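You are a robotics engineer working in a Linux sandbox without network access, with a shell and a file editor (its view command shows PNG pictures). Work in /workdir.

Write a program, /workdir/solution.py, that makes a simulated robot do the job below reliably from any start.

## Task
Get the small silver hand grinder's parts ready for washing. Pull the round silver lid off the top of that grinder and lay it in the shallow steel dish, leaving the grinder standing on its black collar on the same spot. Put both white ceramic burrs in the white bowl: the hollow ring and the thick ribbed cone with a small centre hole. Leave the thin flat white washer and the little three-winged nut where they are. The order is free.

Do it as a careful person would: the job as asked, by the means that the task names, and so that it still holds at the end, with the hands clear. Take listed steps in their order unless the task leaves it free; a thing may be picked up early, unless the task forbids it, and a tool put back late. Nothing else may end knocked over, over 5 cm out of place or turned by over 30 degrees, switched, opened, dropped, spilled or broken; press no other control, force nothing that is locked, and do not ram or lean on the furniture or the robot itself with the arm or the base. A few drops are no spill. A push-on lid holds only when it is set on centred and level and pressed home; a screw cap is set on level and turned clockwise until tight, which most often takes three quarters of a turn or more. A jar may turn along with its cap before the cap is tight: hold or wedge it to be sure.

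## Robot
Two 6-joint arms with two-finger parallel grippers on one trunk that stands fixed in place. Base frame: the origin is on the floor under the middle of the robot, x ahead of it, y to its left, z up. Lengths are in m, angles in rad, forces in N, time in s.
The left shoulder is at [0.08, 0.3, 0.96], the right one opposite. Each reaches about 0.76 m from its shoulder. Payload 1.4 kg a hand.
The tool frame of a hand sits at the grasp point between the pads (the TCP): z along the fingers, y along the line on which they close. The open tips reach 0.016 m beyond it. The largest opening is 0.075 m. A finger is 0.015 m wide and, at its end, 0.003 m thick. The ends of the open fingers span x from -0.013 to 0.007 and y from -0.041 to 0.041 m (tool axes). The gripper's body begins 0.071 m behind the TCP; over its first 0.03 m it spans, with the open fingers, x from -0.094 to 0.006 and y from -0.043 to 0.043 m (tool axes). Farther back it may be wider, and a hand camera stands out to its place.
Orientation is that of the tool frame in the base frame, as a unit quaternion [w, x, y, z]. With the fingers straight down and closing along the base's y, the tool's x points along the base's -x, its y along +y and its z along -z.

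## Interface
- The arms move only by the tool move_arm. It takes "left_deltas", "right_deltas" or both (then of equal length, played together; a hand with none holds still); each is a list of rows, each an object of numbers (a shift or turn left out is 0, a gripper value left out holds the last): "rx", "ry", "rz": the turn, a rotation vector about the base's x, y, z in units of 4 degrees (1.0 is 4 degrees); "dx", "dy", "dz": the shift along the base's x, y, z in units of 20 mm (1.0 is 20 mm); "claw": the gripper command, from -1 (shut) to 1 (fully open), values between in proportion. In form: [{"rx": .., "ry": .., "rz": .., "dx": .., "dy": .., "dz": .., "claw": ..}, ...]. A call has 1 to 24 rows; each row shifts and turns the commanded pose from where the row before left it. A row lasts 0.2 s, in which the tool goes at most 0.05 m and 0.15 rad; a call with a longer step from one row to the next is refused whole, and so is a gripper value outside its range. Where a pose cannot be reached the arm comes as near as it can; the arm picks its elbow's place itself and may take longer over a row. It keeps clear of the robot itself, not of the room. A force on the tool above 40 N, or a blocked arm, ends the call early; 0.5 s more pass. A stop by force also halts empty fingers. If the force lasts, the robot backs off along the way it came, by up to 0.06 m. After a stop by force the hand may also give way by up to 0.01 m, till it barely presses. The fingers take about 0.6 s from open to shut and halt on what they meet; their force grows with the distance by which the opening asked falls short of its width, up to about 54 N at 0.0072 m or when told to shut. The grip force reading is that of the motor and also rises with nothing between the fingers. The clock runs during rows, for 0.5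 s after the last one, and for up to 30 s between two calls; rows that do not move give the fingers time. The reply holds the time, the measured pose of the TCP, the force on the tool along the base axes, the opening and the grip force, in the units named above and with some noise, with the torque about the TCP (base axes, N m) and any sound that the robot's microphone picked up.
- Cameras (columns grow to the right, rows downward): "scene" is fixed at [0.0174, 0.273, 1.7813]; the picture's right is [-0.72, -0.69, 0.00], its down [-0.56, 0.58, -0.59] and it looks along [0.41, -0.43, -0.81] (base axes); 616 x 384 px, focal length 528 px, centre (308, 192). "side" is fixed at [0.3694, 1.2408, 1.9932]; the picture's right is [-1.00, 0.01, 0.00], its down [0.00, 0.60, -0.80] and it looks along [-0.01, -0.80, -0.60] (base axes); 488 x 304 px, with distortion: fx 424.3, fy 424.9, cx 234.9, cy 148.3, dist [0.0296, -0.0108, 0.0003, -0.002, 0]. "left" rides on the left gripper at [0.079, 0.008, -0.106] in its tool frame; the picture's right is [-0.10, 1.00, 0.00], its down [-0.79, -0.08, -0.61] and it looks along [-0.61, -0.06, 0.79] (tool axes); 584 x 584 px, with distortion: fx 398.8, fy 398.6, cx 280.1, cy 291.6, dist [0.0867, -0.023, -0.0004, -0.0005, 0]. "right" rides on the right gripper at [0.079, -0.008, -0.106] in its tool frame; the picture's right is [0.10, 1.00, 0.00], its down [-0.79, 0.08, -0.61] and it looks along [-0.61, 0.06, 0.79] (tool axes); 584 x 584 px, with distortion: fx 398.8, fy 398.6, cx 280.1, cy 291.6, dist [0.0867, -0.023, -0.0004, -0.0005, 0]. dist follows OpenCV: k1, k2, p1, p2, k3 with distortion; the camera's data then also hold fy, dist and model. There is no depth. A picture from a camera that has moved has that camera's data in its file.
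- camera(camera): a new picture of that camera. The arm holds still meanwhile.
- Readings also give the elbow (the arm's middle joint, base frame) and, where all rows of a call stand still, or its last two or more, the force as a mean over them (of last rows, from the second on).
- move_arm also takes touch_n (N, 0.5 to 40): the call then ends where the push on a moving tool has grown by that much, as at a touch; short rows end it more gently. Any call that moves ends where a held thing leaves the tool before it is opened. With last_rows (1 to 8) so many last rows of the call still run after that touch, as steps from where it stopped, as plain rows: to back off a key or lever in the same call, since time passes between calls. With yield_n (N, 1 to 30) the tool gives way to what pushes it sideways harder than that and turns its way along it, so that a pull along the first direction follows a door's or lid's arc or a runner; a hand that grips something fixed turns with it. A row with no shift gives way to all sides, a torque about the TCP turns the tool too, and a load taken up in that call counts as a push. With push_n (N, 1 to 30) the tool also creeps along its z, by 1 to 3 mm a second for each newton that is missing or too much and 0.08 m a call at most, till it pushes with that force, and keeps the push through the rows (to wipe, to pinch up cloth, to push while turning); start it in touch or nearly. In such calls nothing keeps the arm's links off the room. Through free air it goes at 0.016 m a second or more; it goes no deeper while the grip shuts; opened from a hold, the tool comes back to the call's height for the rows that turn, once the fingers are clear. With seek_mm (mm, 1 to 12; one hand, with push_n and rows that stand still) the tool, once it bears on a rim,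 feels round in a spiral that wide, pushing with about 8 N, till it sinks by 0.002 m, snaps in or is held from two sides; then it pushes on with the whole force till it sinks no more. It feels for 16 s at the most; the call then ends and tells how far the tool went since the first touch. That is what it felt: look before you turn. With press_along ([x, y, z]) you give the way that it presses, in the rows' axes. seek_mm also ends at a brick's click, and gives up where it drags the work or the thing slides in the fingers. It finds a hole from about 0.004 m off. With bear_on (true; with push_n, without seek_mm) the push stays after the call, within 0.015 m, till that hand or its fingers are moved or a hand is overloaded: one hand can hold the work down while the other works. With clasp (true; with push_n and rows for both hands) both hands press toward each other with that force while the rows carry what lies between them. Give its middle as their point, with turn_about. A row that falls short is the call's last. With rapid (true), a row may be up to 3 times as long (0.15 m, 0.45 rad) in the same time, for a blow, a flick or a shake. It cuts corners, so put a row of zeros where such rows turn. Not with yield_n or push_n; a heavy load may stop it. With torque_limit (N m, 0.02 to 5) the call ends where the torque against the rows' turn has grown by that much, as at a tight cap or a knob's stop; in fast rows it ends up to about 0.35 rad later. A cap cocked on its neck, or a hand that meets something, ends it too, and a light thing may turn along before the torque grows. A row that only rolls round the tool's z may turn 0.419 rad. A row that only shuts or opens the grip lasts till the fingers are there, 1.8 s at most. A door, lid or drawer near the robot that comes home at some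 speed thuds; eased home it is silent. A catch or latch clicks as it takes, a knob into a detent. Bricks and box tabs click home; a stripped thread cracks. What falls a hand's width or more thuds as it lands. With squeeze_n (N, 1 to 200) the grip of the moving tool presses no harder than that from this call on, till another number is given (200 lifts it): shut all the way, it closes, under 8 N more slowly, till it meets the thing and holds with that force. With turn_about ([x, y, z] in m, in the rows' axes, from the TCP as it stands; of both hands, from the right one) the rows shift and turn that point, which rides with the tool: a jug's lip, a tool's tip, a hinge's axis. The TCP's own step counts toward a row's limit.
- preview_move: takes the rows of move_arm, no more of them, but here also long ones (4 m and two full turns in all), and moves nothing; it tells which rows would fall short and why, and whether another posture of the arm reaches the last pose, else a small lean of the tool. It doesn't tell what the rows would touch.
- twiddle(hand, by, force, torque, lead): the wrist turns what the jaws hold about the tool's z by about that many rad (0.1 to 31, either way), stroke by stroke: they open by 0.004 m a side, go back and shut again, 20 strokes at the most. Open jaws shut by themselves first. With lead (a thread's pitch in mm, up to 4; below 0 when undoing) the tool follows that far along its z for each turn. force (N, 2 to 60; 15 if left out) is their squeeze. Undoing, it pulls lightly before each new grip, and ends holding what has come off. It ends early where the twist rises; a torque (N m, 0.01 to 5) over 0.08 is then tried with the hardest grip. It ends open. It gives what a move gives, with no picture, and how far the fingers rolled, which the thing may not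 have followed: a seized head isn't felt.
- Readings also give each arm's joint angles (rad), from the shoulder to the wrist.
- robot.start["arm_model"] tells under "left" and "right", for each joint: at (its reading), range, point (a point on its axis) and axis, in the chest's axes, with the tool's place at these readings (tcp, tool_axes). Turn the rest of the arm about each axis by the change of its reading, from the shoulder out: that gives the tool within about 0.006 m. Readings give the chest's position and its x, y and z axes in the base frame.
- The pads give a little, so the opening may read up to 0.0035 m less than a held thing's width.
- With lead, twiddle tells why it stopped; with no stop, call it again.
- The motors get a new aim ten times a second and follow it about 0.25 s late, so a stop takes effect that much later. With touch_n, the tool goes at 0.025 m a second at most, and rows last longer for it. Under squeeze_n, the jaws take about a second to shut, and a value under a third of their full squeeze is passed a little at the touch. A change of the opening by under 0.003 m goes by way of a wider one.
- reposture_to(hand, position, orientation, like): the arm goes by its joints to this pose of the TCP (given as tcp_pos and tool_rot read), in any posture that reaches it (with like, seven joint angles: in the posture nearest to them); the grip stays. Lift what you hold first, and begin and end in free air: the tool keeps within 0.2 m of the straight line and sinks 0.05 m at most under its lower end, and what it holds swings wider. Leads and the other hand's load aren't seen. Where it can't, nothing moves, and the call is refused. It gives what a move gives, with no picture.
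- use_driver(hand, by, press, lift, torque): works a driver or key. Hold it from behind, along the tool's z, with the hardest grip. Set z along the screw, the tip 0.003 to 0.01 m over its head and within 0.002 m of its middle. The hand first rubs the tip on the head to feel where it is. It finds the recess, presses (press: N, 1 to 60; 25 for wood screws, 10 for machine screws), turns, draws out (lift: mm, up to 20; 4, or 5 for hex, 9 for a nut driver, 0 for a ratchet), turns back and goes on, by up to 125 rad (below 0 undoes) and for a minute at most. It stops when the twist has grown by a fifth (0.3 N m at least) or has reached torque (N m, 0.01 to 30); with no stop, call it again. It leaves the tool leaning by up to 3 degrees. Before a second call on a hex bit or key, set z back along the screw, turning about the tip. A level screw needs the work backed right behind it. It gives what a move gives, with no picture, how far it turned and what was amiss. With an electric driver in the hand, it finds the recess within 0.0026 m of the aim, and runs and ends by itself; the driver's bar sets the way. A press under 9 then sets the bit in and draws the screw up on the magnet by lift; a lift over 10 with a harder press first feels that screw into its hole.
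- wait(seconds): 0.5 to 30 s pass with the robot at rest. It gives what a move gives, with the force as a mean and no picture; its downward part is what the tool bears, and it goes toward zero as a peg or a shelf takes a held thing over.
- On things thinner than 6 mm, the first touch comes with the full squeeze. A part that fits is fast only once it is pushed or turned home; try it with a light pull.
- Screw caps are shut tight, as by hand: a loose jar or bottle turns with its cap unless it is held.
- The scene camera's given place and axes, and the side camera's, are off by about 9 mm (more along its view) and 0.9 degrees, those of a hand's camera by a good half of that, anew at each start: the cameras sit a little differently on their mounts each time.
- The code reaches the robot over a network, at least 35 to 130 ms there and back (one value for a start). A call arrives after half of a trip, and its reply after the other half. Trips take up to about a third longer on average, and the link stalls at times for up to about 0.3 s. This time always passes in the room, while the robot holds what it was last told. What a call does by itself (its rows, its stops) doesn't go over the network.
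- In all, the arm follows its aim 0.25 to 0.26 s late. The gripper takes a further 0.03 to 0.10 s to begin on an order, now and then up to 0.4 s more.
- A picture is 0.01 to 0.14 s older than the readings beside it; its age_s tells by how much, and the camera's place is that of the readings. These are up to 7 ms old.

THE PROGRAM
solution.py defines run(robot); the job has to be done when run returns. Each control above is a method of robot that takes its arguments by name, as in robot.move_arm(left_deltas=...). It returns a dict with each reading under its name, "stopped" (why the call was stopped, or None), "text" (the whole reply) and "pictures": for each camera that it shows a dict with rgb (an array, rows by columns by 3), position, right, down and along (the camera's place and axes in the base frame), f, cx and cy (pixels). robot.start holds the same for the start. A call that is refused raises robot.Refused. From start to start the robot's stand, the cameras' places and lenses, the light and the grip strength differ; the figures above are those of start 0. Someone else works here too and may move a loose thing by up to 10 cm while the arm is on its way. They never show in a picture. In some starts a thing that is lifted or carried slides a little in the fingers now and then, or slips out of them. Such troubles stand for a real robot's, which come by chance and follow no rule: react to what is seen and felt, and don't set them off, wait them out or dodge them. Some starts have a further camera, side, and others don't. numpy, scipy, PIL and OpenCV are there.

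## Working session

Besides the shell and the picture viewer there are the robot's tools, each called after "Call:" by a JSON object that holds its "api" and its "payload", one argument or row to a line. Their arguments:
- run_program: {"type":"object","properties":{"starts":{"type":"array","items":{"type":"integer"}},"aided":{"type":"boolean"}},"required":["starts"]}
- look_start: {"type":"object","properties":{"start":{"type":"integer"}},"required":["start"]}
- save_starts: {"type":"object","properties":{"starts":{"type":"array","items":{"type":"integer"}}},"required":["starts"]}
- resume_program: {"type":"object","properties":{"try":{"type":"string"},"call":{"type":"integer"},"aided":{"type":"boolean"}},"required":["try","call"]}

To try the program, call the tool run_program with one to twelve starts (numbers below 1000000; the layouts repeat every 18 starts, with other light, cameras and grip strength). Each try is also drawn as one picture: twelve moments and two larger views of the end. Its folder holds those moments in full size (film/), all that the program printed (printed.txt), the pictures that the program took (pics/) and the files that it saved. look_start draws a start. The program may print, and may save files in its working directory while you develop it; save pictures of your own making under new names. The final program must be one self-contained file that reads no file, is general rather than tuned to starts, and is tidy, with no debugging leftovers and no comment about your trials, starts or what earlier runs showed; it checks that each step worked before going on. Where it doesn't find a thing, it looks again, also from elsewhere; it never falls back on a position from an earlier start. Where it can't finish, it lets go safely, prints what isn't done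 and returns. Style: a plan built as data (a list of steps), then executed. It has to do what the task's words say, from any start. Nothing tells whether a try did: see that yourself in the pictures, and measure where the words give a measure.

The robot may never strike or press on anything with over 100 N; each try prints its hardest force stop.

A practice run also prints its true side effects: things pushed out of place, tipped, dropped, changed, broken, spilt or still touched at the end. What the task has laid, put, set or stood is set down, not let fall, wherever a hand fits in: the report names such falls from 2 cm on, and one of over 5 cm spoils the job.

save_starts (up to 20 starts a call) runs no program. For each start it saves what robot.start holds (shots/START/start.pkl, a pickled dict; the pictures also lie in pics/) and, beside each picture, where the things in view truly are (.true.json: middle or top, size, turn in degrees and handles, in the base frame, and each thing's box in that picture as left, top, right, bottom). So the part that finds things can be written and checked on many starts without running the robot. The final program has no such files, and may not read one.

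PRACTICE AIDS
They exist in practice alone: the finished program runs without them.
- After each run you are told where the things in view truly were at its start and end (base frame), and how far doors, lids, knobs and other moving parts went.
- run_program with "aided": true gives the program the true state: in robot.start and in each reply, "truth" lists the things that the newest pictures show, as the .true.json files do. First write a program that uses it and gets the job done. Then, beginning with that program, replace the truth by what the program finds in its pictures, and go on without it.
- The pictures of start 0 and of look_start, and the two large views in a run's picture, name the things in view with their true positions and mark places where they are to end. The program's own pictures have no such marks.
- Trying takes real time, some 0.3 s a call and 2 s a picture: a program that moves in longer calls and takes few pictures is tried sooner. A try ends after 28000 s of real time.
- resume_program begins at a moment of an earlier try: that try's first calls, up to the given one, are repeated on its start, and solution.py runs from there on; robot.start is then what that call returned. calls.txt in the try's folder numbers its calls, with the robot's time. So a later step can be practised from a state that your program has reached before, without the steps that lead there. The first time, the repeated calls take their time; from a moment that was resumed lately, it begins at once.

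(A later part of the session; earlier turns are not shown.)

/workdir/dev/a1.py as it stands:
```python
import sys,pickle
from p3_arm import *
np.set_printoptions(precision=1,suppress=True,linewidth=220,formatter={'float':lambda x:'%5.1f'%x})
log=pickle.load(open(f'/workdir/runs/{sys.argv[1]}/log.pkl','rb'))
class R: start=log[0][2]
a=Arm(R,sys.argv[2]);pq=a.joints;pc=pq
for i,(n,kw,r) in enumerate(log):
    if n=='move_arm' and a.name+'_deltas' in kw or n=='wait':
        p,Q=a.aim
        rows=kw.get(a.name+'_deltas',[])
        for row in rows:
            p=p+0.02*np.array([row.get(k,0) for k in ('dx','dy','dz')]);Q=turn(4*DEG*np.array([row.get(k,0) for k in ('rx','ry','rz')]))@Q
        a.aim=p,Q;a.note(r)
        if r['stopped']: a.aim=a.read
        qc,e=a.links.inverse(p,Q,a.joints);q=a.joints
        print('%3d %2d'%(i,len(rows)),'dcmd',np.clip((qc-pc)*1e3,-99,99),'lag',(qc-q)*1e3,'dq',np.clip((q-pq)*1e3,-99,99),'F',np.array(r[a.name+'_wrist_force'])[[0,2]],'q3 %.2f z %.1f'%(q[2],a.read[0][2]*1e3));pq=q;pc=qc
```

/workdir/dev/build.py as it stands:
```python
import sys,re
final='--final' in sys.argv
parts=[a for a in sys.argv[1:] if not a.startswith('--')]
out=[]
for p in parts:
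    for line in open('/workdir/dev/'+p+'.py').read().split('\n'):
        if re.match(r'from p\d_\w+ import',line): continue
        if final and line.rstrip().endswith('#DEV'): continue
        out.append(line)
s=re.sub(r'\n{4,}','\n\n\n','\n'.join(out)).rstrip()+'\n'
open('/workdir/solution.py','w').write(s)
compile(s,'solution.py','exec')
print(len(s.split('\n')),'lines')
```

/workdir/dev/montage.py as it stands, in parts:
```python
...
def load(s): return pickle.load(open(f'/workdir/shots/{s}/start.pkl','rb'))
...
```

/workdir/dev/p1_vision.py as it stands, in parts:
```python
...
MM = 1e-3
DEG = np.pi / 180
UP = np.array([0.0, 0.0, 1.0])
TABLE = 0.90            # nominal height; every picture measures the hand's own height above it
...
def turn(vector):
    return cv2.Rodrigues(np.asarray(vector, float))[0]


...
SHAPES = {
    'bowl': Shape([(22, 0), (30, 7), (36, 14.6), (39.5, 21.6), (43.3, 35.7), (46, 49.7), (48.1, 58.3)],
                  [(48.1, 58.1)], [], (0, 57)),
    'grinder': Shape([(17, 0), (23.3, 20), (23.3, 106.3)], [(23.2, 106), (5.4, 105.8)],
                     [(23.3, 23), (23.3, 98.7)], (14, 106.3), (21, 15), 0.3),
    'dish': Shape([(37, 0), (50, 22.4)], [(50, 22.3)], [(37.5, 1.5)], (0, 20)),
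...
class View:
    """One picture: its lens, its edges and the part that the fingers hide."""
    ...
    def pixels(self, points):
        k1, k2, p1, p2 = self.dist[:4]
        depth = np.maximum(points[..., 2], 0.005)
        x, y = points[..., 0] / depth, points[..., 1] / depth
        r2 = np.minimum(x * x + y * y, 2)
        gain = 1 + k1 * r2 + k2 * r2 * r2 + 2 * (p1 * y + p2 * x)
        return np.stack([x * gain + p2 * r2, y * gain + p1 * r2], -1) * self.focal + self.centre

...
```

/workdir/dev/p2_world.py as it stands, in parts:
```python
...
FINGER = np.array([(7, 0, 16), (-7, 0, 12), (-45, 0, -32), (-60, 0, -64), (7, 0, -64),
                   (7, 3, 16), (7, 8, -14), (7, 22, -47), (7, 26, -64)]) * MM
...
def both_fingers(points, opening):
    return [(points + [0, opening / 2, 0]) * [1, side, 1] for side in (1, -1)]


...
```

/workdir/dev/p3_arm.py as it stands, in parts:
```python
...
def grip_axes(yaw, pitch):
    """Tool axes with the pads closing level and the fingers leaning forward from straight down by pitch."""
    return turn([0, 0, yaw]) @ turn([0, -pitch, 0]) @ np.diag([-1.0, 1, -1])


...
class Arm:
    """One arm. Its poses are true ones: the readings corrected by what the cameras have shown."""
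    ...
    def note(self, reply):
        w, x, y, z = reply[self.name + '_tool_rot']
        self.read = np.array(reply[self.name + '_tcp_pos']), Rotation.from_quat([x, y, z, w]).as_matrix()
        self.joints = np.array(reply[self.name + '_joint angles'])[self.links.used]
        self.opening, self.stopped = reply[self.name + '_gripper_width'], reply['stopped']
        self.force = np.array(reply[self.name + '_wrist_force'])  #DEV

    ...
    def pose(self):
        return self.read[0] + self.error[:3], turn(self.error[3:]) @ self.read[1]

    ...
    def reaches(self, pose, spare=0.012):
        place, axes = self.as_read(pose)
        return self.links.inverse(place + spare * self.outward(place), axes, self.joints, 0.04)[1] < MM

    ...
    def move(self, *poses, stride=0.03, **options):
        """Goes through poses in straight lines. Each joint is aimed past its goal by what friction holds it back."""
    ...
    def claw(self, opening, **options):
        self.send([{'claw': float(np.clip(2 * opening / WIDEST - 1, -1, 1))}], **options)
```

```bash
cd /workdir/dev && python3 a1.py 006_start2 right | cut -c1-175 | tail -68 | head -52
```

```text
 16  1 dcmd [ -0.0   7.0 -27.9  20.9  -0.0   0.0] lag [ -2.4  19.7 -23.5  13.4  -2.6  -4.0] dq [  2.0   8.0 -29.0   8.0   0.0  -4.0] F [ -8.9  -4.8] q3 0.92 z 1049.9
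 17  1 dcmd [  0.0  -0.0   0.0  -0.0   0.0   0.0] lag [ -0.4  20.7 -23.5  13.4  -2.6  -4.0] dq [ -2.0  -1.0   0.0   0.0   0.0   0.0] F [ -5.3  -3.5] q3 0.92 z 1050.0
 18  1 dcmd [  0.0   0.0   0.0   0.0   0.0   0.0] lag [ -0.4  20.7 -23.5  13.4  -2.6  -4.0] dq [  0.0   0.0   0.0   0.0   0.0   0.0] F [ -5.9  -2.6] q3 0.92 z 1050.0
 19  1 dcmd [  0.0   0.0   0.0   0.0   0.0   0.0] lag [ -0.4  20.7 -23.5  13.4  -2.6  -4.0] dq [  0.0   0.0   0.0   0.0   0.0   0.0] F [ -5.9  -3.8] q3 0.92 z 1050.1
 20  1 dcmd [ -0.0   7.8 -29.4  21.6  -0.0  -0.0] lag [ -0.4  16.5 -19.9  14.0  -0.6  -4.0] dq [  0.0  12.0 -33.0  21.0  -2.0   0.0] F [  1.8   1.0] q3 0.89 z 1054.0
 21  1 dcmd [  0.0  -0.0   0.0  -0.0   0.0   0.0] lag [ -0.4  16.5 -19.9  14.0  -2.6  -4.0] dq [  0.0   0.0   0.0   0.0   2.0   0.0] F [ -4.0  -2.8] q3 0.89 z 1053.8
 22  1 dcmd [  0.0   0.0   0.0   0.0   0.0   0.0] lag [ -0.4  16.5 -19.9  14.0  -2.6  -4.0] dq [  0.0   0.0   0.0   0.0   0.0   0.0] F [ -3.9  -1.6] q3 0.89 z 1053.8
 23  1 dcmd [  0.0   0.0   0.0   0.0   0.0   0.0] lag [ -0.4  16.5 -19.9  14.0  -2.6  -4.0] dq [  0.0   0.0   0.0   0.0   0.0   0.0] F [ -3.9  -2.3] q3 0.89 z 1053.8
 24  1 dcmd [ -0.0  -7.8  29.4 -21.6   0.0   0.0] lag [ -2.4   8.7  -5.5   0.4  -2.6  -4.0] dq [  2.0   0.0  15.0  -8.0   0.0   0.0] F [  3.8   2.6] q3 0.90 z 1049.2
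 25  1 dcmd [  0.0   0.0   0.0   0.0   0.0   0.0] lag [ -2.4   8.7  -5.5   0.4  -2.6  -4.0] dq [  0.0   0.0   0.0   0.0   0.0   0.0] F [  1.5   1.7] q3 0.90 z 1049.0
 26  1 dcmd [  0.0   0.0   0.0   0.0   0.0   0.0] lag [ -2.4   8.7  -5.5   0.4  -2.6  -4.0] dq [  0.0   0.0   0.0   0.0   0.0   0.0] F [  1.9   1.5] q3 0.90 z 1049.0
 27  1 dcmd [  0.0   0.0   0.0   0.0   0.0   0.0] lag [ -2.4   8.7  -5.5   0.4  -2.6  -4.0] dq [  0.0   0.0   0.0   0.0   0.0   0.0] F [  1.4   1.3] q3 0.90 z 1048.9
 28  1 dcmd [  0.0  -7.0  27.9 -20.9  -0.0  -0.0] lag [ -2.4   1.7   9.4  -7.5  -2.6  -4.0] dq [  0.0   0.0  13.0 -13.0   0.0   0.0] F [  3.1   2.9] q3 0.92 z 1045.2
 29  1 dcmd [  0.0  -0.0   0.0  -0.0   0.0   0.0] lag [ -2.4   1.7   8.4  -7.5  -2.6  -4.0] dq [  0.0   0.0   1.0   0.0   0.0   0.0] F [  2.2   2.0] q3 0.92 z 1045.1
 30  1 dcmd [  0.0   0.0   0.0   0.0   0.0   0.0] lag [ -2.4   1.7   8.4  -7.5  -2.6  -4.0] dq [  0.0   0.0   0.0   0.0   0.0   0.0] F [  2.4   2.3] q3 0.92 z 1045.0
 31  1 dcmd [  0.0   0.0   0.0   0.0   0.0   0.0] lag [ -2.4   1.7   8.4  -7.5  -2.6  -4.0] dq [  0.0   0.0   0.0   0.0   0.0   0.0] F [  2.1   1.3] q3 0.92 z 1045.0
 32  1 dcmd [  0.0  -1.6   6.8  -5.1   0.0   0.0] lag [ -0.4   0.1  -2.8  -4.7  -2.6  -4.0] dq [ -2.0   0.0  18.0  -8.0   0.0   0.0] F [  3.2   3.1] q3 0.93 z 1039.5
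 33  1 dcmd [  0.0   0.0   0.0   0.0   0.0   0.0] lag [ -0.4   0.1  -2.8  -4.7  -2.6  -4.0] dq [  0.0   0.0   0.0   0.0   0.0   0.0] F [  3.5   2.1] q3 0.93 z 1039.4
 34  1 dcmd [  0.0   0.0   0.0   0.0   0.0   0.0] lag [ -0.4   0.1  -2.8  -4.7  -2.6  -4.0] dq [  0.0   0.0   0.0   0.0   0.0   0.0] F [  2.7   2.8] q3 0.93 z 1039.4
 35  1 dcmd [  0.0   0.0   0.0   0.0   0.0   0.0] lag [ -0.4   0.1  -2.8  -4.7  -2.6  -4.0] dq [  0.0   0.0   0.0   0.0   0.0   0.0] F [  3.0   1.4] q3 0.93 z 1039.4
 36  1 dcmd [ -0.0  -1.6   6.7  -5.1  -0.0  -0.0] lag [ -0.4  -1.5   3.9  -9.8  -2.6  -4.0] dq [  0.0   0.0   0.0   0.0   0.0   0.0] F [  3.4   2.2] q3 0.93 z 1039.3
 37  1 dcmd [  0.0  -0.0   0.0  -0.0   0.0   0.0] lag [ -0.4  -1.5   2.9  -9.8  -2.6  -4.0] dq [  0.0   0.0   1.0   0.0   0.0   0.0] F [  3.1   2.1] q3 0.94 z 1039.3
 38  1 dcmd [  0.0   0.0   0.0   0.0   0.0   0.0] lag [ -0.4  -1.5   2.9  -9.8  -2.6  -4.0] dq [  0.0   0.0   0.0   0.0   0.0   0.0] F [  4.0   2.0] q3 0.94 z 1039.3
 39  1 dcmd [  0.0   0.0   0.0   0.0   0.0   0.0] lag [ -0.4  -1.5   2.9  -9.8  -2.6  -4.0] dq [  0.0   0.0   0.0   0.0   0.0   0.0] F [  3.5   2.2] q3 0.94 z 1039.3
 40  1 dcmd [ -0.0  -1.6   6.6  -5.1  -0.0   0.0] lag [ -0.4  -3.1   3.5  -5.8  -2.6  -4.0] dq [  0.0   0.0   6.0  -9.0   0.0   0.0] F [  4.1   4.4] q3 0.94 z 1038.1
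 41  1 dcmd [  0.0   0.0   0.0   0.0   0.0   0.0] lag [ -0.4  -3.1   3.5  -5.8  -2.6  -4.0] dq [  0.0   0.0   0.0   0.0   0.0   0.0] F [  4.9   2.0] q3 0.94 z 1038.0
 42  1 dcmd [  0.0   0.0   0.0   0.0   0.0   0.0] lag [ -0.4  -3.1   3.5  -5.8  -2.6  -4.0] dq [  0.0   0.0   0.0   0.0   0.0   0.0] F [  4.1   2.6] q3 0.94 z 1038.0
 43  1 dcmd [  0.0   0.0   0.0   0.0   0.0   0.0] lag [ -0.4  -3.1   3.5  -5.8  -2.6  -4.0] dq [  0.0   0.0   0.0   0.0   0.0   0.0] F [  4.1   2.0] q3 0.94 z 1037.9
 44  1 dcmd [ -3.4  21.2 -34.4  13.3  -2.3  -2.5] lag [ -2.8  15.1 -14.8   5.5  -1.0  -3.5] dq [ -1.0   3.0 -16.0   2.0  -4.0  -3.0] F [-12.6  -5.7] q3 0.93 z 1042.4
 45  1 dcmd [  0.0   0.0  -0.0   0.0   0.0  -0.0] lag [ -0.8  15.1 -14.8   5.5  -1.0  -3.5] dq [ -2.0   0.0   0.0   0.0   0.0   0.0] F [ -6.3  -3.9] q3 0.93 z 1042.6
 46  1 dcmd [  0.0   0.0   0.0   0.0   0.0   0.0] lag [ -0.8  15.1 -14.8   5.5  -1.0  -3.5] dq [  0.0   0.0   0.0   0.0   0.0   0.0] F [ -5.7  -3.7] q3 0.93 z 1042.6
 47  1 dcmd [  0.0   0.0   0.0   0.0   0.0   0.0] lag [ -0.8  15.1 -14.8   5.5  -1.0  -3.5] dq [  0.0   0.0   0.0   0.0   0.0   0.0] F [ -6.6  -3.2] q3 0.93 z 1042.6
 48  1 dcmd [ -3.3  22.1 -36.4  14.4  -2.3  -2.4] lag [ -2.1  14.1 -14.2   9.8  -1.2  -3.9] dq [ -2.0  23.0 -37.0  10.0  -2.0  -2.0] F [ -7.3  -3.9] q3 0.89 z 1043.1
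 49  1 dcmd [  0.0   0.0   0.0   0.0   0.0   0.0] lag [ -2.1  14.1 -14.2   9.8  -1.2  -3.9] dq [  0.0   0.0   0.0   0.0   0.0   0.0] F [ -6.1  -2.9] q3 0.89 z 1043.2
 50  1 dcmd [  0.0   0.0   0.0   0.0   0.0   0.0] lag [ -2.1  14.1 -14.2   9.8  -1.2  -3.9] dq [  0.0   0.0   0.0   0.0   0.0   0.0] F [ -6.5  -3.5] q3 0.89 z 1043.2
 51  1 dcmd [  0.0   0.0   0.0   0.0   0.0   0.0] lag [ -2.1  14.1 -14.2   9.8  -1.2  -3.9] dq [  0.0   0.0   0.0   0.0   0.0   0.0] F [ -6.4  -3.8] q3 0.89 z 1043.3
 52  1 dcmd [ -0.8   5.7  -9.4   3.8  -0.6  -0.6] lag [ -3.0  14.8  -9.6   8.6  -1.8  -4.5] dq [  0.0   5.0 -14.0   5.0   0.0   0.0] F [ -6.7  -3.9] q3 0.87 z 1044.2
 53  1 dcmd [ -0.0   0.0  -0.0   0.0  -0.0  -0.0] lag [ -3.0  12.8  -6.6   6.6  -1.8  -4.5] dq [  0.0   2.0  -3.0   2.0   0.0   0.0] F [ -6.4  -3.4] q3 0.87 z 1044.4
 54  1 dcmd [  0.0   0.0   0.0   0.0   0.0   0.0] lag [ -3.0  12.8  -6.6   6.6  -1.8  -4.5] dq [  0.0   0.0   0.0   0.0   0.0   0.0] F [ -6.1  -3.0] q3 0.87 z 1044.4
 55  1 dcmd [  0.0   0.0   0.0   0.0   0.0   0.0] lag [ -3.0  12.8  -6.6   6.6  -1.8  -4.5] dq [  0.0   0.0   0.0   0.0   0.0   0.0] F [ -6.6  -3.3] q3 0.87 z 1044.4
 56  1 dcmd [  3.3 -22.3  36.9 -14.6   2.3   2.4] lag [ -1.6  -9.5   4.3  -1.0   0.5  -2.1] dq [  2.0   0.0  26.0  -7.0   0.0   0.0] F [  4.4   2.3] q3 0.90 z 1035.5
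 57  1 dcmd [  0.0   0.0   0.0   0.0   0.0   0.0] lag [ -1.6  -9.5   4.3  -1.0   0.5  -2.1] dq [  0.0   0.0   0.0   0.0   0.0   0.0] F [  4.1   1.5] q3 0.90 z 1035.4
 58  1 dcmd [  0.0   0.0   0.0   0.0   0.0   0.0] lag [ -1.6  -9.5   4.3  -1.0   0.5  -2.1] dq [  0.0   0.0   0.0   0.0   0.0   0.0] F [  4.2   1.1] q3 0.90 z 1035.4
 59  1 dcmd [  0.0   0.0   0.0   0.0   0.0   0.0] lag [ -1.6  -9.5   4.3  -1.0   0.5  -2.1] dq [  0.0   0.0   0.0   0.0   0.0   0.0] F [  4.5   0.4] q3 0.90 z 1035.4
 60  1 dcmd [  3.4 -21.4  34.8 -13.6   2.3   2.5] lag [ -0.3 -16.9   9.1  -7.6   2.8  -1.6] dq [  2.0 -14.0  30.0  -7.0   0.0   2.0] F [  6.4   3.9] q3 0.93 z 1032.4
 61  1 dcmd [  0.0   0.0   0.0   0.0   0.0   0.0] lag [ -0.3 -16.9   9.1  -7.6   2.8  -1.6] dq [  0.0   0.0   0.0   0.0   0.0   0.0] F [  6.5   2.7] q3 0.93 z 1032.4
 62  1 dcmd [  0.0   0.0   0.0   0.0   0.0   0.0] lag [ -0.3 -16.9   9.1  -7.6   2.8  -1.6] dq [  0.0   0.0   0.0   0.0   0.0   0.0] F [  5.9   2.1] q3 0.93 z 1032.4
 63  1 dcmd [  0.0   0.0   0.0   0.0   0.0   0.0] lag [ -0.3 -16.9   9.1  -7.6   2.8  -1.6] dq [  0.0   0.0   0.0   0.0   0.0   0.0] F [  6.2   2.7] q3 0.93 z 1032.4
 64  1 dcmd [ -0.0   3.2 -13.4  10.2  -0.0   0.0] lag [  1.7 -13.7  -6.3   2.6   2.8   0.4] dq [ -2.0   0.0   2.0   0.0   0.0  -2.0] F [  2.0  -1.0] q3 0.93 z 1032.5
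 65  1 dcmd [  0.0   0.0   0.0   0.0   0.0   0.0] lag [  1.7 -13.7  -6.3   2.6   2.8   0.4] dq [  0.0   0.0   0.0   0.0   0.0   0.0] F [  1.7  -1.2] q3 0.93 z 1032.6
 66  1 dcmd [  0.0   0.0  -0.0   0.0   0.0  -0.0] lag [ -0.3 -13.7  -4.3   2.6   2.8  -1.6] dq [  2.0   0.0  -2.0   0.0   0.0   2.0] F [  0.3   0.1] q3 0.93 z 1032.7
 67  1 dcmd [ -0.0  -0.0   0.0  -0.0  -0.0  -0.0] lag [  1.7 -13.7  -4.3   2.6   2.8   0.4] dq [ -2.0   0.0   0.0   0.0   0.0  -2.0] F [  1.9  -0.1] q3 0.93 z 1032.9
```

```bash
cd /workdir/dev && cat > x4.py <<'E'
from p3_arm import *


def run(robot):
    L, R = arms = [Arm(robot, n) for n in ('left', 'right')]
    for a, s in zip(arms, (1, -1)):
        a.move((np.r_[a.pose[0][:2], 1.05], grip_axes(0, 10 * DEG)))
    L.move((np.array([0.42, 0.13, 1.20]), grip_axes(-80 * DEG, 50 * DEG)))
    P = np.array([0.52, -0.16, 1.10])
    for pitch, roll, w in ((80, 0, 0.047), (80, 90, 0.047), (80, -90, 0.075), (45, 0, 0.047)):
        A = grip_axes(0, pitch * DEG) @ turn([0, 0, roll * DEG])
        print(R.reaches((P, A)))
        R.move((P, A)); R.claw(w); robot.camera(camera='left'); robot.camera(camera='scene')
    # self-collision previews
    R.move((np.array([0.45, -0.1, 1.1]), grip_axes(60 * DEG, 40 * DEG)))
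    L.move((np.array([0.42, 0.0, 1.05]), grip_axes(-60 * DEG, 70 * DEG)))
    r = robot.preview_move(left_deltas=[dict(dx=0.15, dy=-0.5)] * 12)
    print(r['text'], list(r))
E
python3 build.py p1_vision p2_world p3_arm x4 logger
```

```text
601 lines
```

Call:
{"api": "run_program", "payload": {
  "starts": [4],
  "aided": true
}}

```text
start 4: the program ran to its end; ended at 30 s after 22 calls; force stops 0; side effects: none; picture: runs/007_start4/film.png
truly, at the start (base frame, m): small coffee grinder middle [0.63, -0.07, 0.961], turned 90.0 degrees; small grinder cone burr middle [0.64, 0.05, 0.908], turned 90.0 degrees; white cupping bowl middle [0.53, 0.03, 0.929], turned 90.0 degrees; small grinder ring burr middle [0.6, 0.13, 0.907], turned 90.0 degrees; small grinder catch cup middle [0.515, -0.296, 0.926], turned 90.0 degrees; steel parts dish middle [0.56, -0.19, 0.912], turned 90.0 degrees; dark roast jar middle [0.5, -0.64, 0.947], turned 90.0 degrees; coffee press middle [0.54, 0.63, 0.986], turned 110.0 degrees; dark roast jar lid middle [0.5, -0.64, 0.996], turned 90.0 degrees; small grinder lid middle [0.63, -0.07, 1.0], turned 90.0 degrees; plunger middle [0.549, 0.605, 1.023], turned 110.0 degrees
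truly, at the end (base frame, m): small coffee grinder middle [0.63, -0.07, 0.961], turned 90.0 degrees; small grinder cone burr middle [0.64, 0.05, 0.908], turned 90.0 degrees; white cupping bowl middle [0.53, 0.03, 0.929], turned 90.0 degrees; small grinder ring burr middle [0.6, 0.13, 0.907], turned 90.0 degrees; small grinder lid middle [0.63, -0.07, 1.0], turned 90.0 degrees; steel parts dish middle [0.56, -0.19, 0.912], turned 90.0 degrees; small grinder catch cup middle [0.515, -0.296, 0.926], turned 90.0 degrees; small grinder click washer middle [0.775, 0.008, 0.902], turned 105.0 degrees; small grinder adjustment nut middle [0.805, -0.012, 0.903], turned 130.0 degrees; small grinder crank knob middle [0.848, -0.169, 0.923], turned to -0.0 degrees (shut 0.0, open 360.0)
truly, parts that move: small grinder crank knob turns from 0 (shut) to 360 (open) degrees: -0 at the start, -0 to -0 on the way, -0 at the end
True
True
True
  HALT right None ['right hand out of reach, approached as far as the arm can']
True
every row is in reach ['stopped', 'text', 'every row is in reach', 'truth', 'pictures']
```

```bash
cd /workdir/dev && python3 - <<'E'
import pickle
from p3_arm import *
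log=pickle.load(open('/workdir/runs/007_start4/log.pkl','rb'))
ims=[]
for n,kw,r in log:
    if n=='camera' and kw['camera']=='left':
        i=r['pictures']['left']['rgb'];ims.append((255*(i/255.)**0.55).astype(np.uint8)[::-1,::-1,::-1][120:])
cv2.imwrite('z.png',np.vstack([np.hstack(ims[:2]),np.hstack(ims[2:])]))
E
```

```text
(no output)
```

View /workdir/dev/z.png

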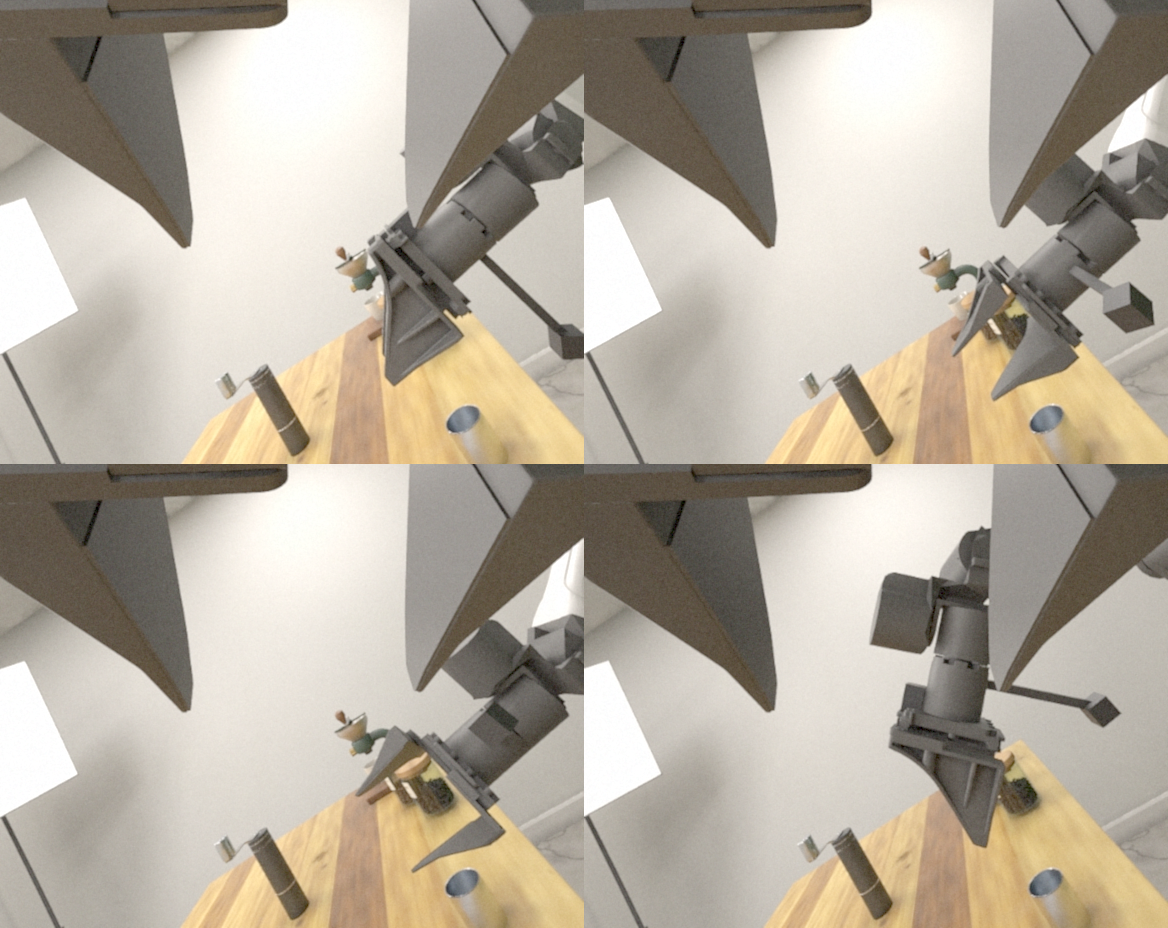

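```bash
cd /workdir/dev && cat > a6.py <<'E'
import pickle
from p3_arm import *
log=pickle.load(open('/workdir/runs/007_start4/log.pkl','rb'))
class R: start=log[0][2]
a=Arm(R,'right');L=Arm(R,'left');ims=[]
for n,kw,r in log[1:]:
    if n=='move_arm': a.note(r)
    if n=='camera' and kw['camera']=='left':
        v=View(r['pictures']['left']);k=3
        im=cv2.resize((255*(v.rgb/255.)**0.55).astype(np.uint8)[...,::-1],None,fx=k,fy=k,interpolation=cv2.INTER_CUBIC)
        ax=turn(np.array([0.6,-2.3,-0.1])*DEG)@v.axes;pl=v.place+[0,0,0.004]
        P,Q=a.read[0]+[0.002,0,-0.004],turn(np.array([0.5,0.7,-0.7])*DEG)@a.read[1]
        px=lambda pts:np.round((v.pixels((P+np.array(pts)@Q.T-pl)@ax)+.5)*k).astype(np.int32)
        off=0
        for f in both_fingers(FINGER,a.opening): cv2.polylines(im,[cv2.convexHull(px(f))],True,(0,255,0),1)
        box=lambda x,y,z:np.array([(i,j,l) for i in x for j in y for l in z])*MM
        cv2.polylines(im,[cv2.convexHull(px(box((-94,6),(-43,43),(-71,-86))))],True,(0,0,255),1)
        cv2.polylines(im,[cv2.convexHull(px(box((-73,-15),(-29,29),(-86,-190))))],True,(255,0,0),1)
        cam=a.eye.told[0]+box((-12,12),(-12,12),(-26,-2))@a.eye.told[1].T
        cv2.polylines(im,[cv2.convexHull(px(cam))],True,(0,255,255),1)
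        ims.append(im[::-1,::-1][520:1650,950:])
cv2.imwrite('z.png',cv2.resize(np.hstack([ims[0],ims[2],ims[3]]),None,fx=.62,fy=.62,interpolation=cv2.INTER_AREA))
E
python3 a6.py
```

```text
(no output)
```

View /workdir/dev/z.png

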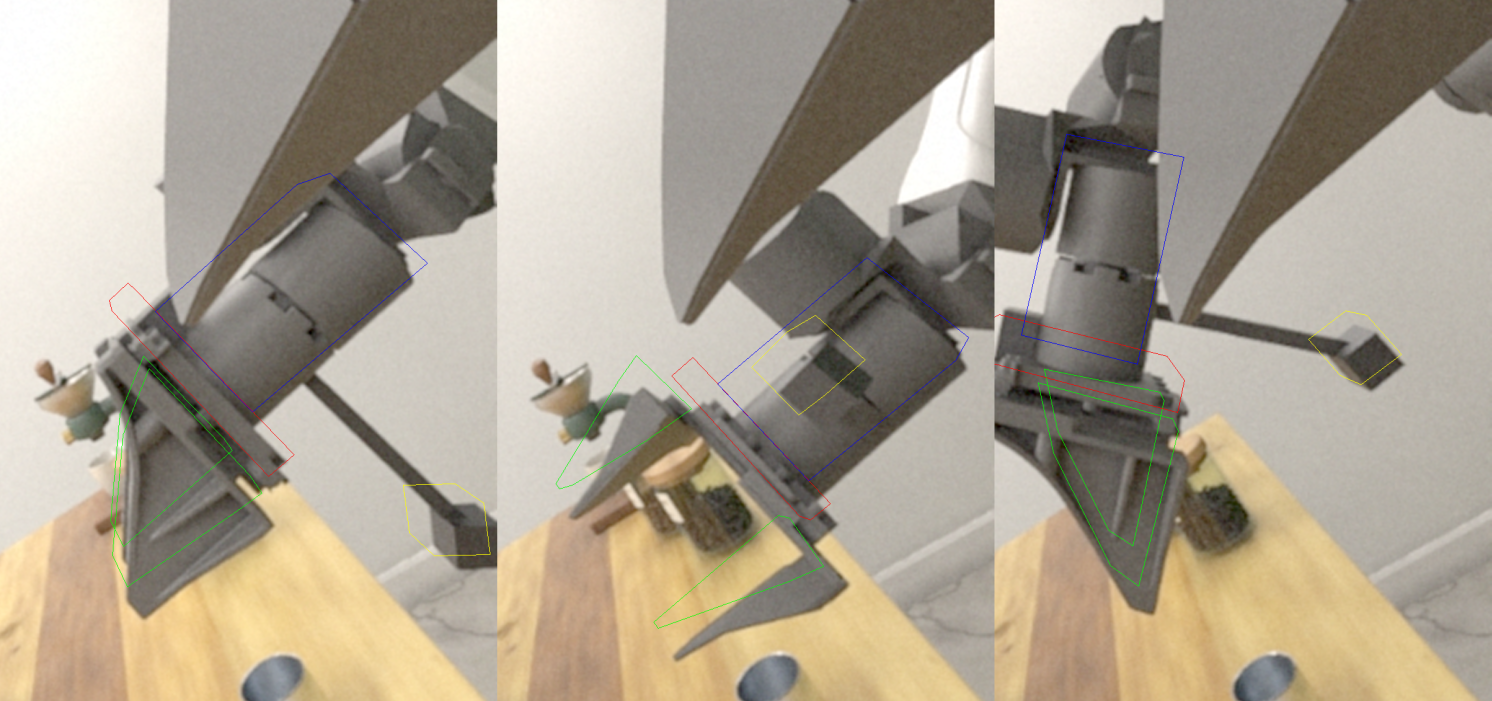

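```bash
cd /workdir/dev && cat > g1.py <<'E'
import pickle,sys,time
from p3_arm import *
from scipy.spatial import cKDTree
st=pickle.load(open('/workdir/shots/1/start.pkl','rb'))
class R: start=st
arms={n:Arm(R,n) for n in('left','right')}
for a in arms.values(): a.joints=np.array([0,0.6,1.0,0.9,1.57,0])
def box(x,y,z,d=4):
    g=np.stack(np.meshgrid(*[np.linspace(a,b,int(abs(b-a)/d)+2) for a,b in(x,y,z)]),-1).reshape(-1,3)
    lo,hi=np.min([x,y,z],1),np.max([x,y,z],1)
    return g[((g==lo)|(g==hi)).any(1)]
def hand(w,d=4):
    P=[]
    for z in np.arange(16,-67,-d):
        xb=np.interp(z,[-54,-32,12,16],[-88,-45,-7,6]);t=np.interp(z,[-66,-58,-48,-14,16],[10,23,23,8,3])
        r=box((xb,7),(0,t),(z,z),d);r=r[(r[:,0]==xb)|(r[:,0]==7)|(r[:,1]==0)|(r[:,1]==t)]
        P+=[(r+[0,w/2,0])*[1,s,1] for s in(1,-1)]
    P.append(box((-94,6),(-43,43),(-66,-88),d))
    for z in np.arange(-88,-200,-d*1.5):
        a=np.linspace(0,6.28,int(190/d));P.append(np.c_[-44+30*np.cos(a),30*np.sin(a),a*0+z])
    P.append(box((-125,-75),(-30,30),(-150,-210),d*1.5))
    P.append(box((-15,75),(-4,12),(-114,-122),d))
    P.append(box((-11,11),(-11,11),(-24,0),d)@turn([0,-37.5*DEG,0]).T+[79,0,-106])
    return np.vstack(P)*MM
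def things_clear(pts,things):
    c=pts[:,2].min()-TABLE if 0 else 1
    on=pts[:,0]>things['edge']-0.01
    if on.any(): c=pts[on,2].min()-TABLE
    for n,p in things.items():
        if n=='edge':continue
        sh=SHAPES[n];r=np.linalg.norm(pts[:,:2]-p,axis=1);z=pts[:,2]-TABLE
        dr=r-np.interp(z,sh.profile[:,1],sh.profile[:,0]);dz=z-sh.height
        c=min(c,np.where((dr>0)&(dz>0),np.hypot(dr,dz),np.maximum(dr,dz)).min())
    return c
H=hand(55);Hc=hand(55,7)
def options(arm,S,things,kind):
    out=[]
    for yaw in range(-100,101,10):
        for pitch in range(15,91,5):
            Q=grip_axes(yaw*DEG,pitch*DEG)
            zs=(0.035,0.05,0.065) if kind=='hold' else (0.101,)
            for z in zs:
                p=np.r_[S,TABLE+z]-Q@([1e-3,0,0.010] if kind=='hold' else [0.004,0,0.012])
                pts=p+H@Q.T;c=things_clear(pts,things)
                if kind=='hold':
                    r=np.linalg.norm(pts[:,:2]-S,axis=1);m=(pts[:,2]>TABLE+0.097)
                    c=min(c,r[m].min()-0.0235+0.003)
                if c<0.003: continue
                if arm.reaches((p+UP*(0 if kind=='hold' else 0.02),Q),0.008): out.append((yaw,pitch,z,c,p,Q))
    return out
tree=cKDTree(H)
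def best(S,things,holder):
    puller='right' if holder=='left' else 'left'
    A=options(arms[holder],S,things,'hold');B=options(arms[puller],S,things,'pull');res=[]
    for a in A:
        pa=a[4]+Hc@a[5].T
        for b in B:
            if abs(a[0]-b[0])<70: continue
            d=min(tree.query((pa-b[4]-UP*u)@b[5],distance_upper_bound=0.025)[0].min() for u in(0,0.02))
            res.append((round(min(d,a[3],b[3])*1e3,1),round(min(d,.025)*1e3,1),a[:3],b[:2]))
    res.sort(reverse=True);return len(A),len(B),res[:3]
if __name__=='__main__':
  for ox in [float(x) for x in sys.argv[1:]]:
    things={'bowl':np.array([0.53+ox,0.03]),'dish':np.array([0.56+ox,-0.19]),'cup':np.array([0.515+ox,-0.296]),'edge':0.43+ox}
    for holder in('left','right'):
        t=time.time();print(ox,holder,best(np.array([0.63+ox,-0.07]),things,holder),round(time.time()-t),flush=True)
E
(timeout 550 python3 g1.py 0 -0.05 > /tmp/o1 &  timeout 550 python3 g1.py -0.1 > /tmp/o2; wait); cat /tmp/o1 /tmp/o2
```

```text
0.0 left (7, 61, [(np.float64(1.8), np.float64(1.8), (-70, 70, 0.065), (60, 65)), (np.float64(1.6), np.float64(1.6), (-70, 70, 0.065), (70, 70)), (np.float64(1.6), np.float64(1.6), (-70, 70, 0.065), (70, 65))]) 3
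0.0 right (19, 15, [(np.float64(1.3), np.float64(1.3), (70, 65, 0.065), (-70, 85)), (np.float64(1.3), np.float64(1.3), (60, 65, 0.065), (-70, 85)), (np.float64(1.3), np.float64(1.3), (60, 65, 0.065), (-80, 85))]) 3
-0.05 left (15, 86, [(np.float64(5.1), np.float64(5.1), (-80, 65, 0.05), (90, 85)), (np.float64(5.0), np.float64(5.0), (-80, 65, 0.05), (90, 80)), (np.float64(4.1), np.float64(4.1), (-70, 65, 0.05), (90, 80))]) 5
-0.05 right (21, 39, [(np.float64(6.7), np.float64(6.7), (90, 70, 0.065), (-90, 85)), (np.float64(6.6), np.float64(6.6), (90, 70, 0.065), (-90, 80)), (np.float64(3.6), np.float64(3.6), (90, 70, 0.065), (-80, 70))]) 4
-0.1 left (22, 115, [(np.float64(8.2), np.float64(9.8), (-90, 65, 0.05), (90, 60)), (np.float64(8.2), np.float64(9.6), (-90, 65, 0.05), (90, 65)), (np.float64(8.2), np.float64(9.4), (-90, 65, 0.05), (90, 70))]) 6
-0.1 right (23, 60, [(np.float64(8.2), np.float64(9.6), (90, 65, 0.05), (-90, 65)), (np.float64(8.2), np.float64(9.4), (90, 65, 0.05), (-90, 70)), (np.float64(8.2), np.float64(9.1), (90, 65, 0.05), (-90, 75))]) 4
```

```bash
cd /workdir/dev && cat > g2.py <<'E'
from g1 import *
Hh=hand(45,3);Hh=Hh[Hh[:,2]>-0.13];Hp=hand(53,3);tp=cKDTree(Hp)
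print('sep:',list(range(110,181,10)))
for hp,z in ((55,30),(60,40),(60,50),(65,50),(65,65),(70,60),(75,70)):
  for short in (-3,4):
    Q=grip_axes(0,hp*DEG);p=np.array([-short*MM,0,z*MM])-Q@[0.003,0,0.014]
    pa=p+Hh@Q.T;low=pa[:,2].min();pa=pa[pa[:,2]>0.07]
    s=''
    for pp in (45,65):
        s+=f' | {pp}:'
        for sep in range(110,181,10):
            P=grip_axes(sep*DEG,pp*DEG);q=np.array([0,0,0.101])-P@[0.004,0,0.013]
            s+=' %2.0f'%(1e3*min(tp.query((pa-q-UP*u)@P,distance_upper_bound=0.03)[0].min() for u in(0,0.01,0.025)))
    print(hp,z,short,'cam %.0f'%(low*1e3),s)
E
python3 g2.py
```

```text
sep: [110, 120, 130, 140, 150, 160, 170, 180]
55 30 -3 cam 25  | 45:  0  0  0  0  0  0  0  1 | 65:  0  0  0  0  0  1  1  1
55 30 4 cam 25  | 45:  0  0  0  0  0  0  1  1 | 65:  0  0  0  0  0  0  2  6
60 40 -3 cam 20  | 45:  0  0  0  0  0  0  0  4 | 65:  0  0  0  0  0  1  3  8
60 40 4 cam 20  | 45:  0  0  0  1  0  2  6 11 | 65:  0  0  0  0  1  5 10 15
60 50 -3 cam 30  | 45:  0  0  0  0  0  0  0  5 | 65:  0  0  0  0  0  1  1  5
60 50 4 cam 30  | 45:  0  0  0  0  0  1  6 11 | 65:  0  0  0  1  0  2  7 12
65 50 -3 cam 16  | 45:  0  0  0  0  1  1  5  9 | 65:  0  1  0  0  1  1  4  9
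65 50 4 cam 16  | 45:  0  1  0  1  3  7 11 16 | 65:  0  0  1  1  3  6 11 15
65 65 -3 cam 31  | 45:  0  0  0  0  0  1  1  3 | 65:  0  0  0  0  0  0  1  3
65 65 4 cam 31  | 45:  0  0  0  0  1  1  5  9 | 65:  0  0  0  1  1  1  5  9
70 60 -3 cam 12  | 45:  0  0  0  1  1  0  5  9 | 65:  0  0  1  0  0  1  4  8
70 60 4 cam 12  | 45:  1  1  1  1  2  6 10 15 | 65:  1  1  1  1  1  5 10 14
75 70 -3 cam 8  | 45:  0  0  0  0  1  1  2  6 | 65:  0  1  0  1  1  1  2  5
75 70 4 cam 8  | 45:  1  1  1  1  1  4  8 12 | 65:  1  1  0  1  1  3  7 11
```

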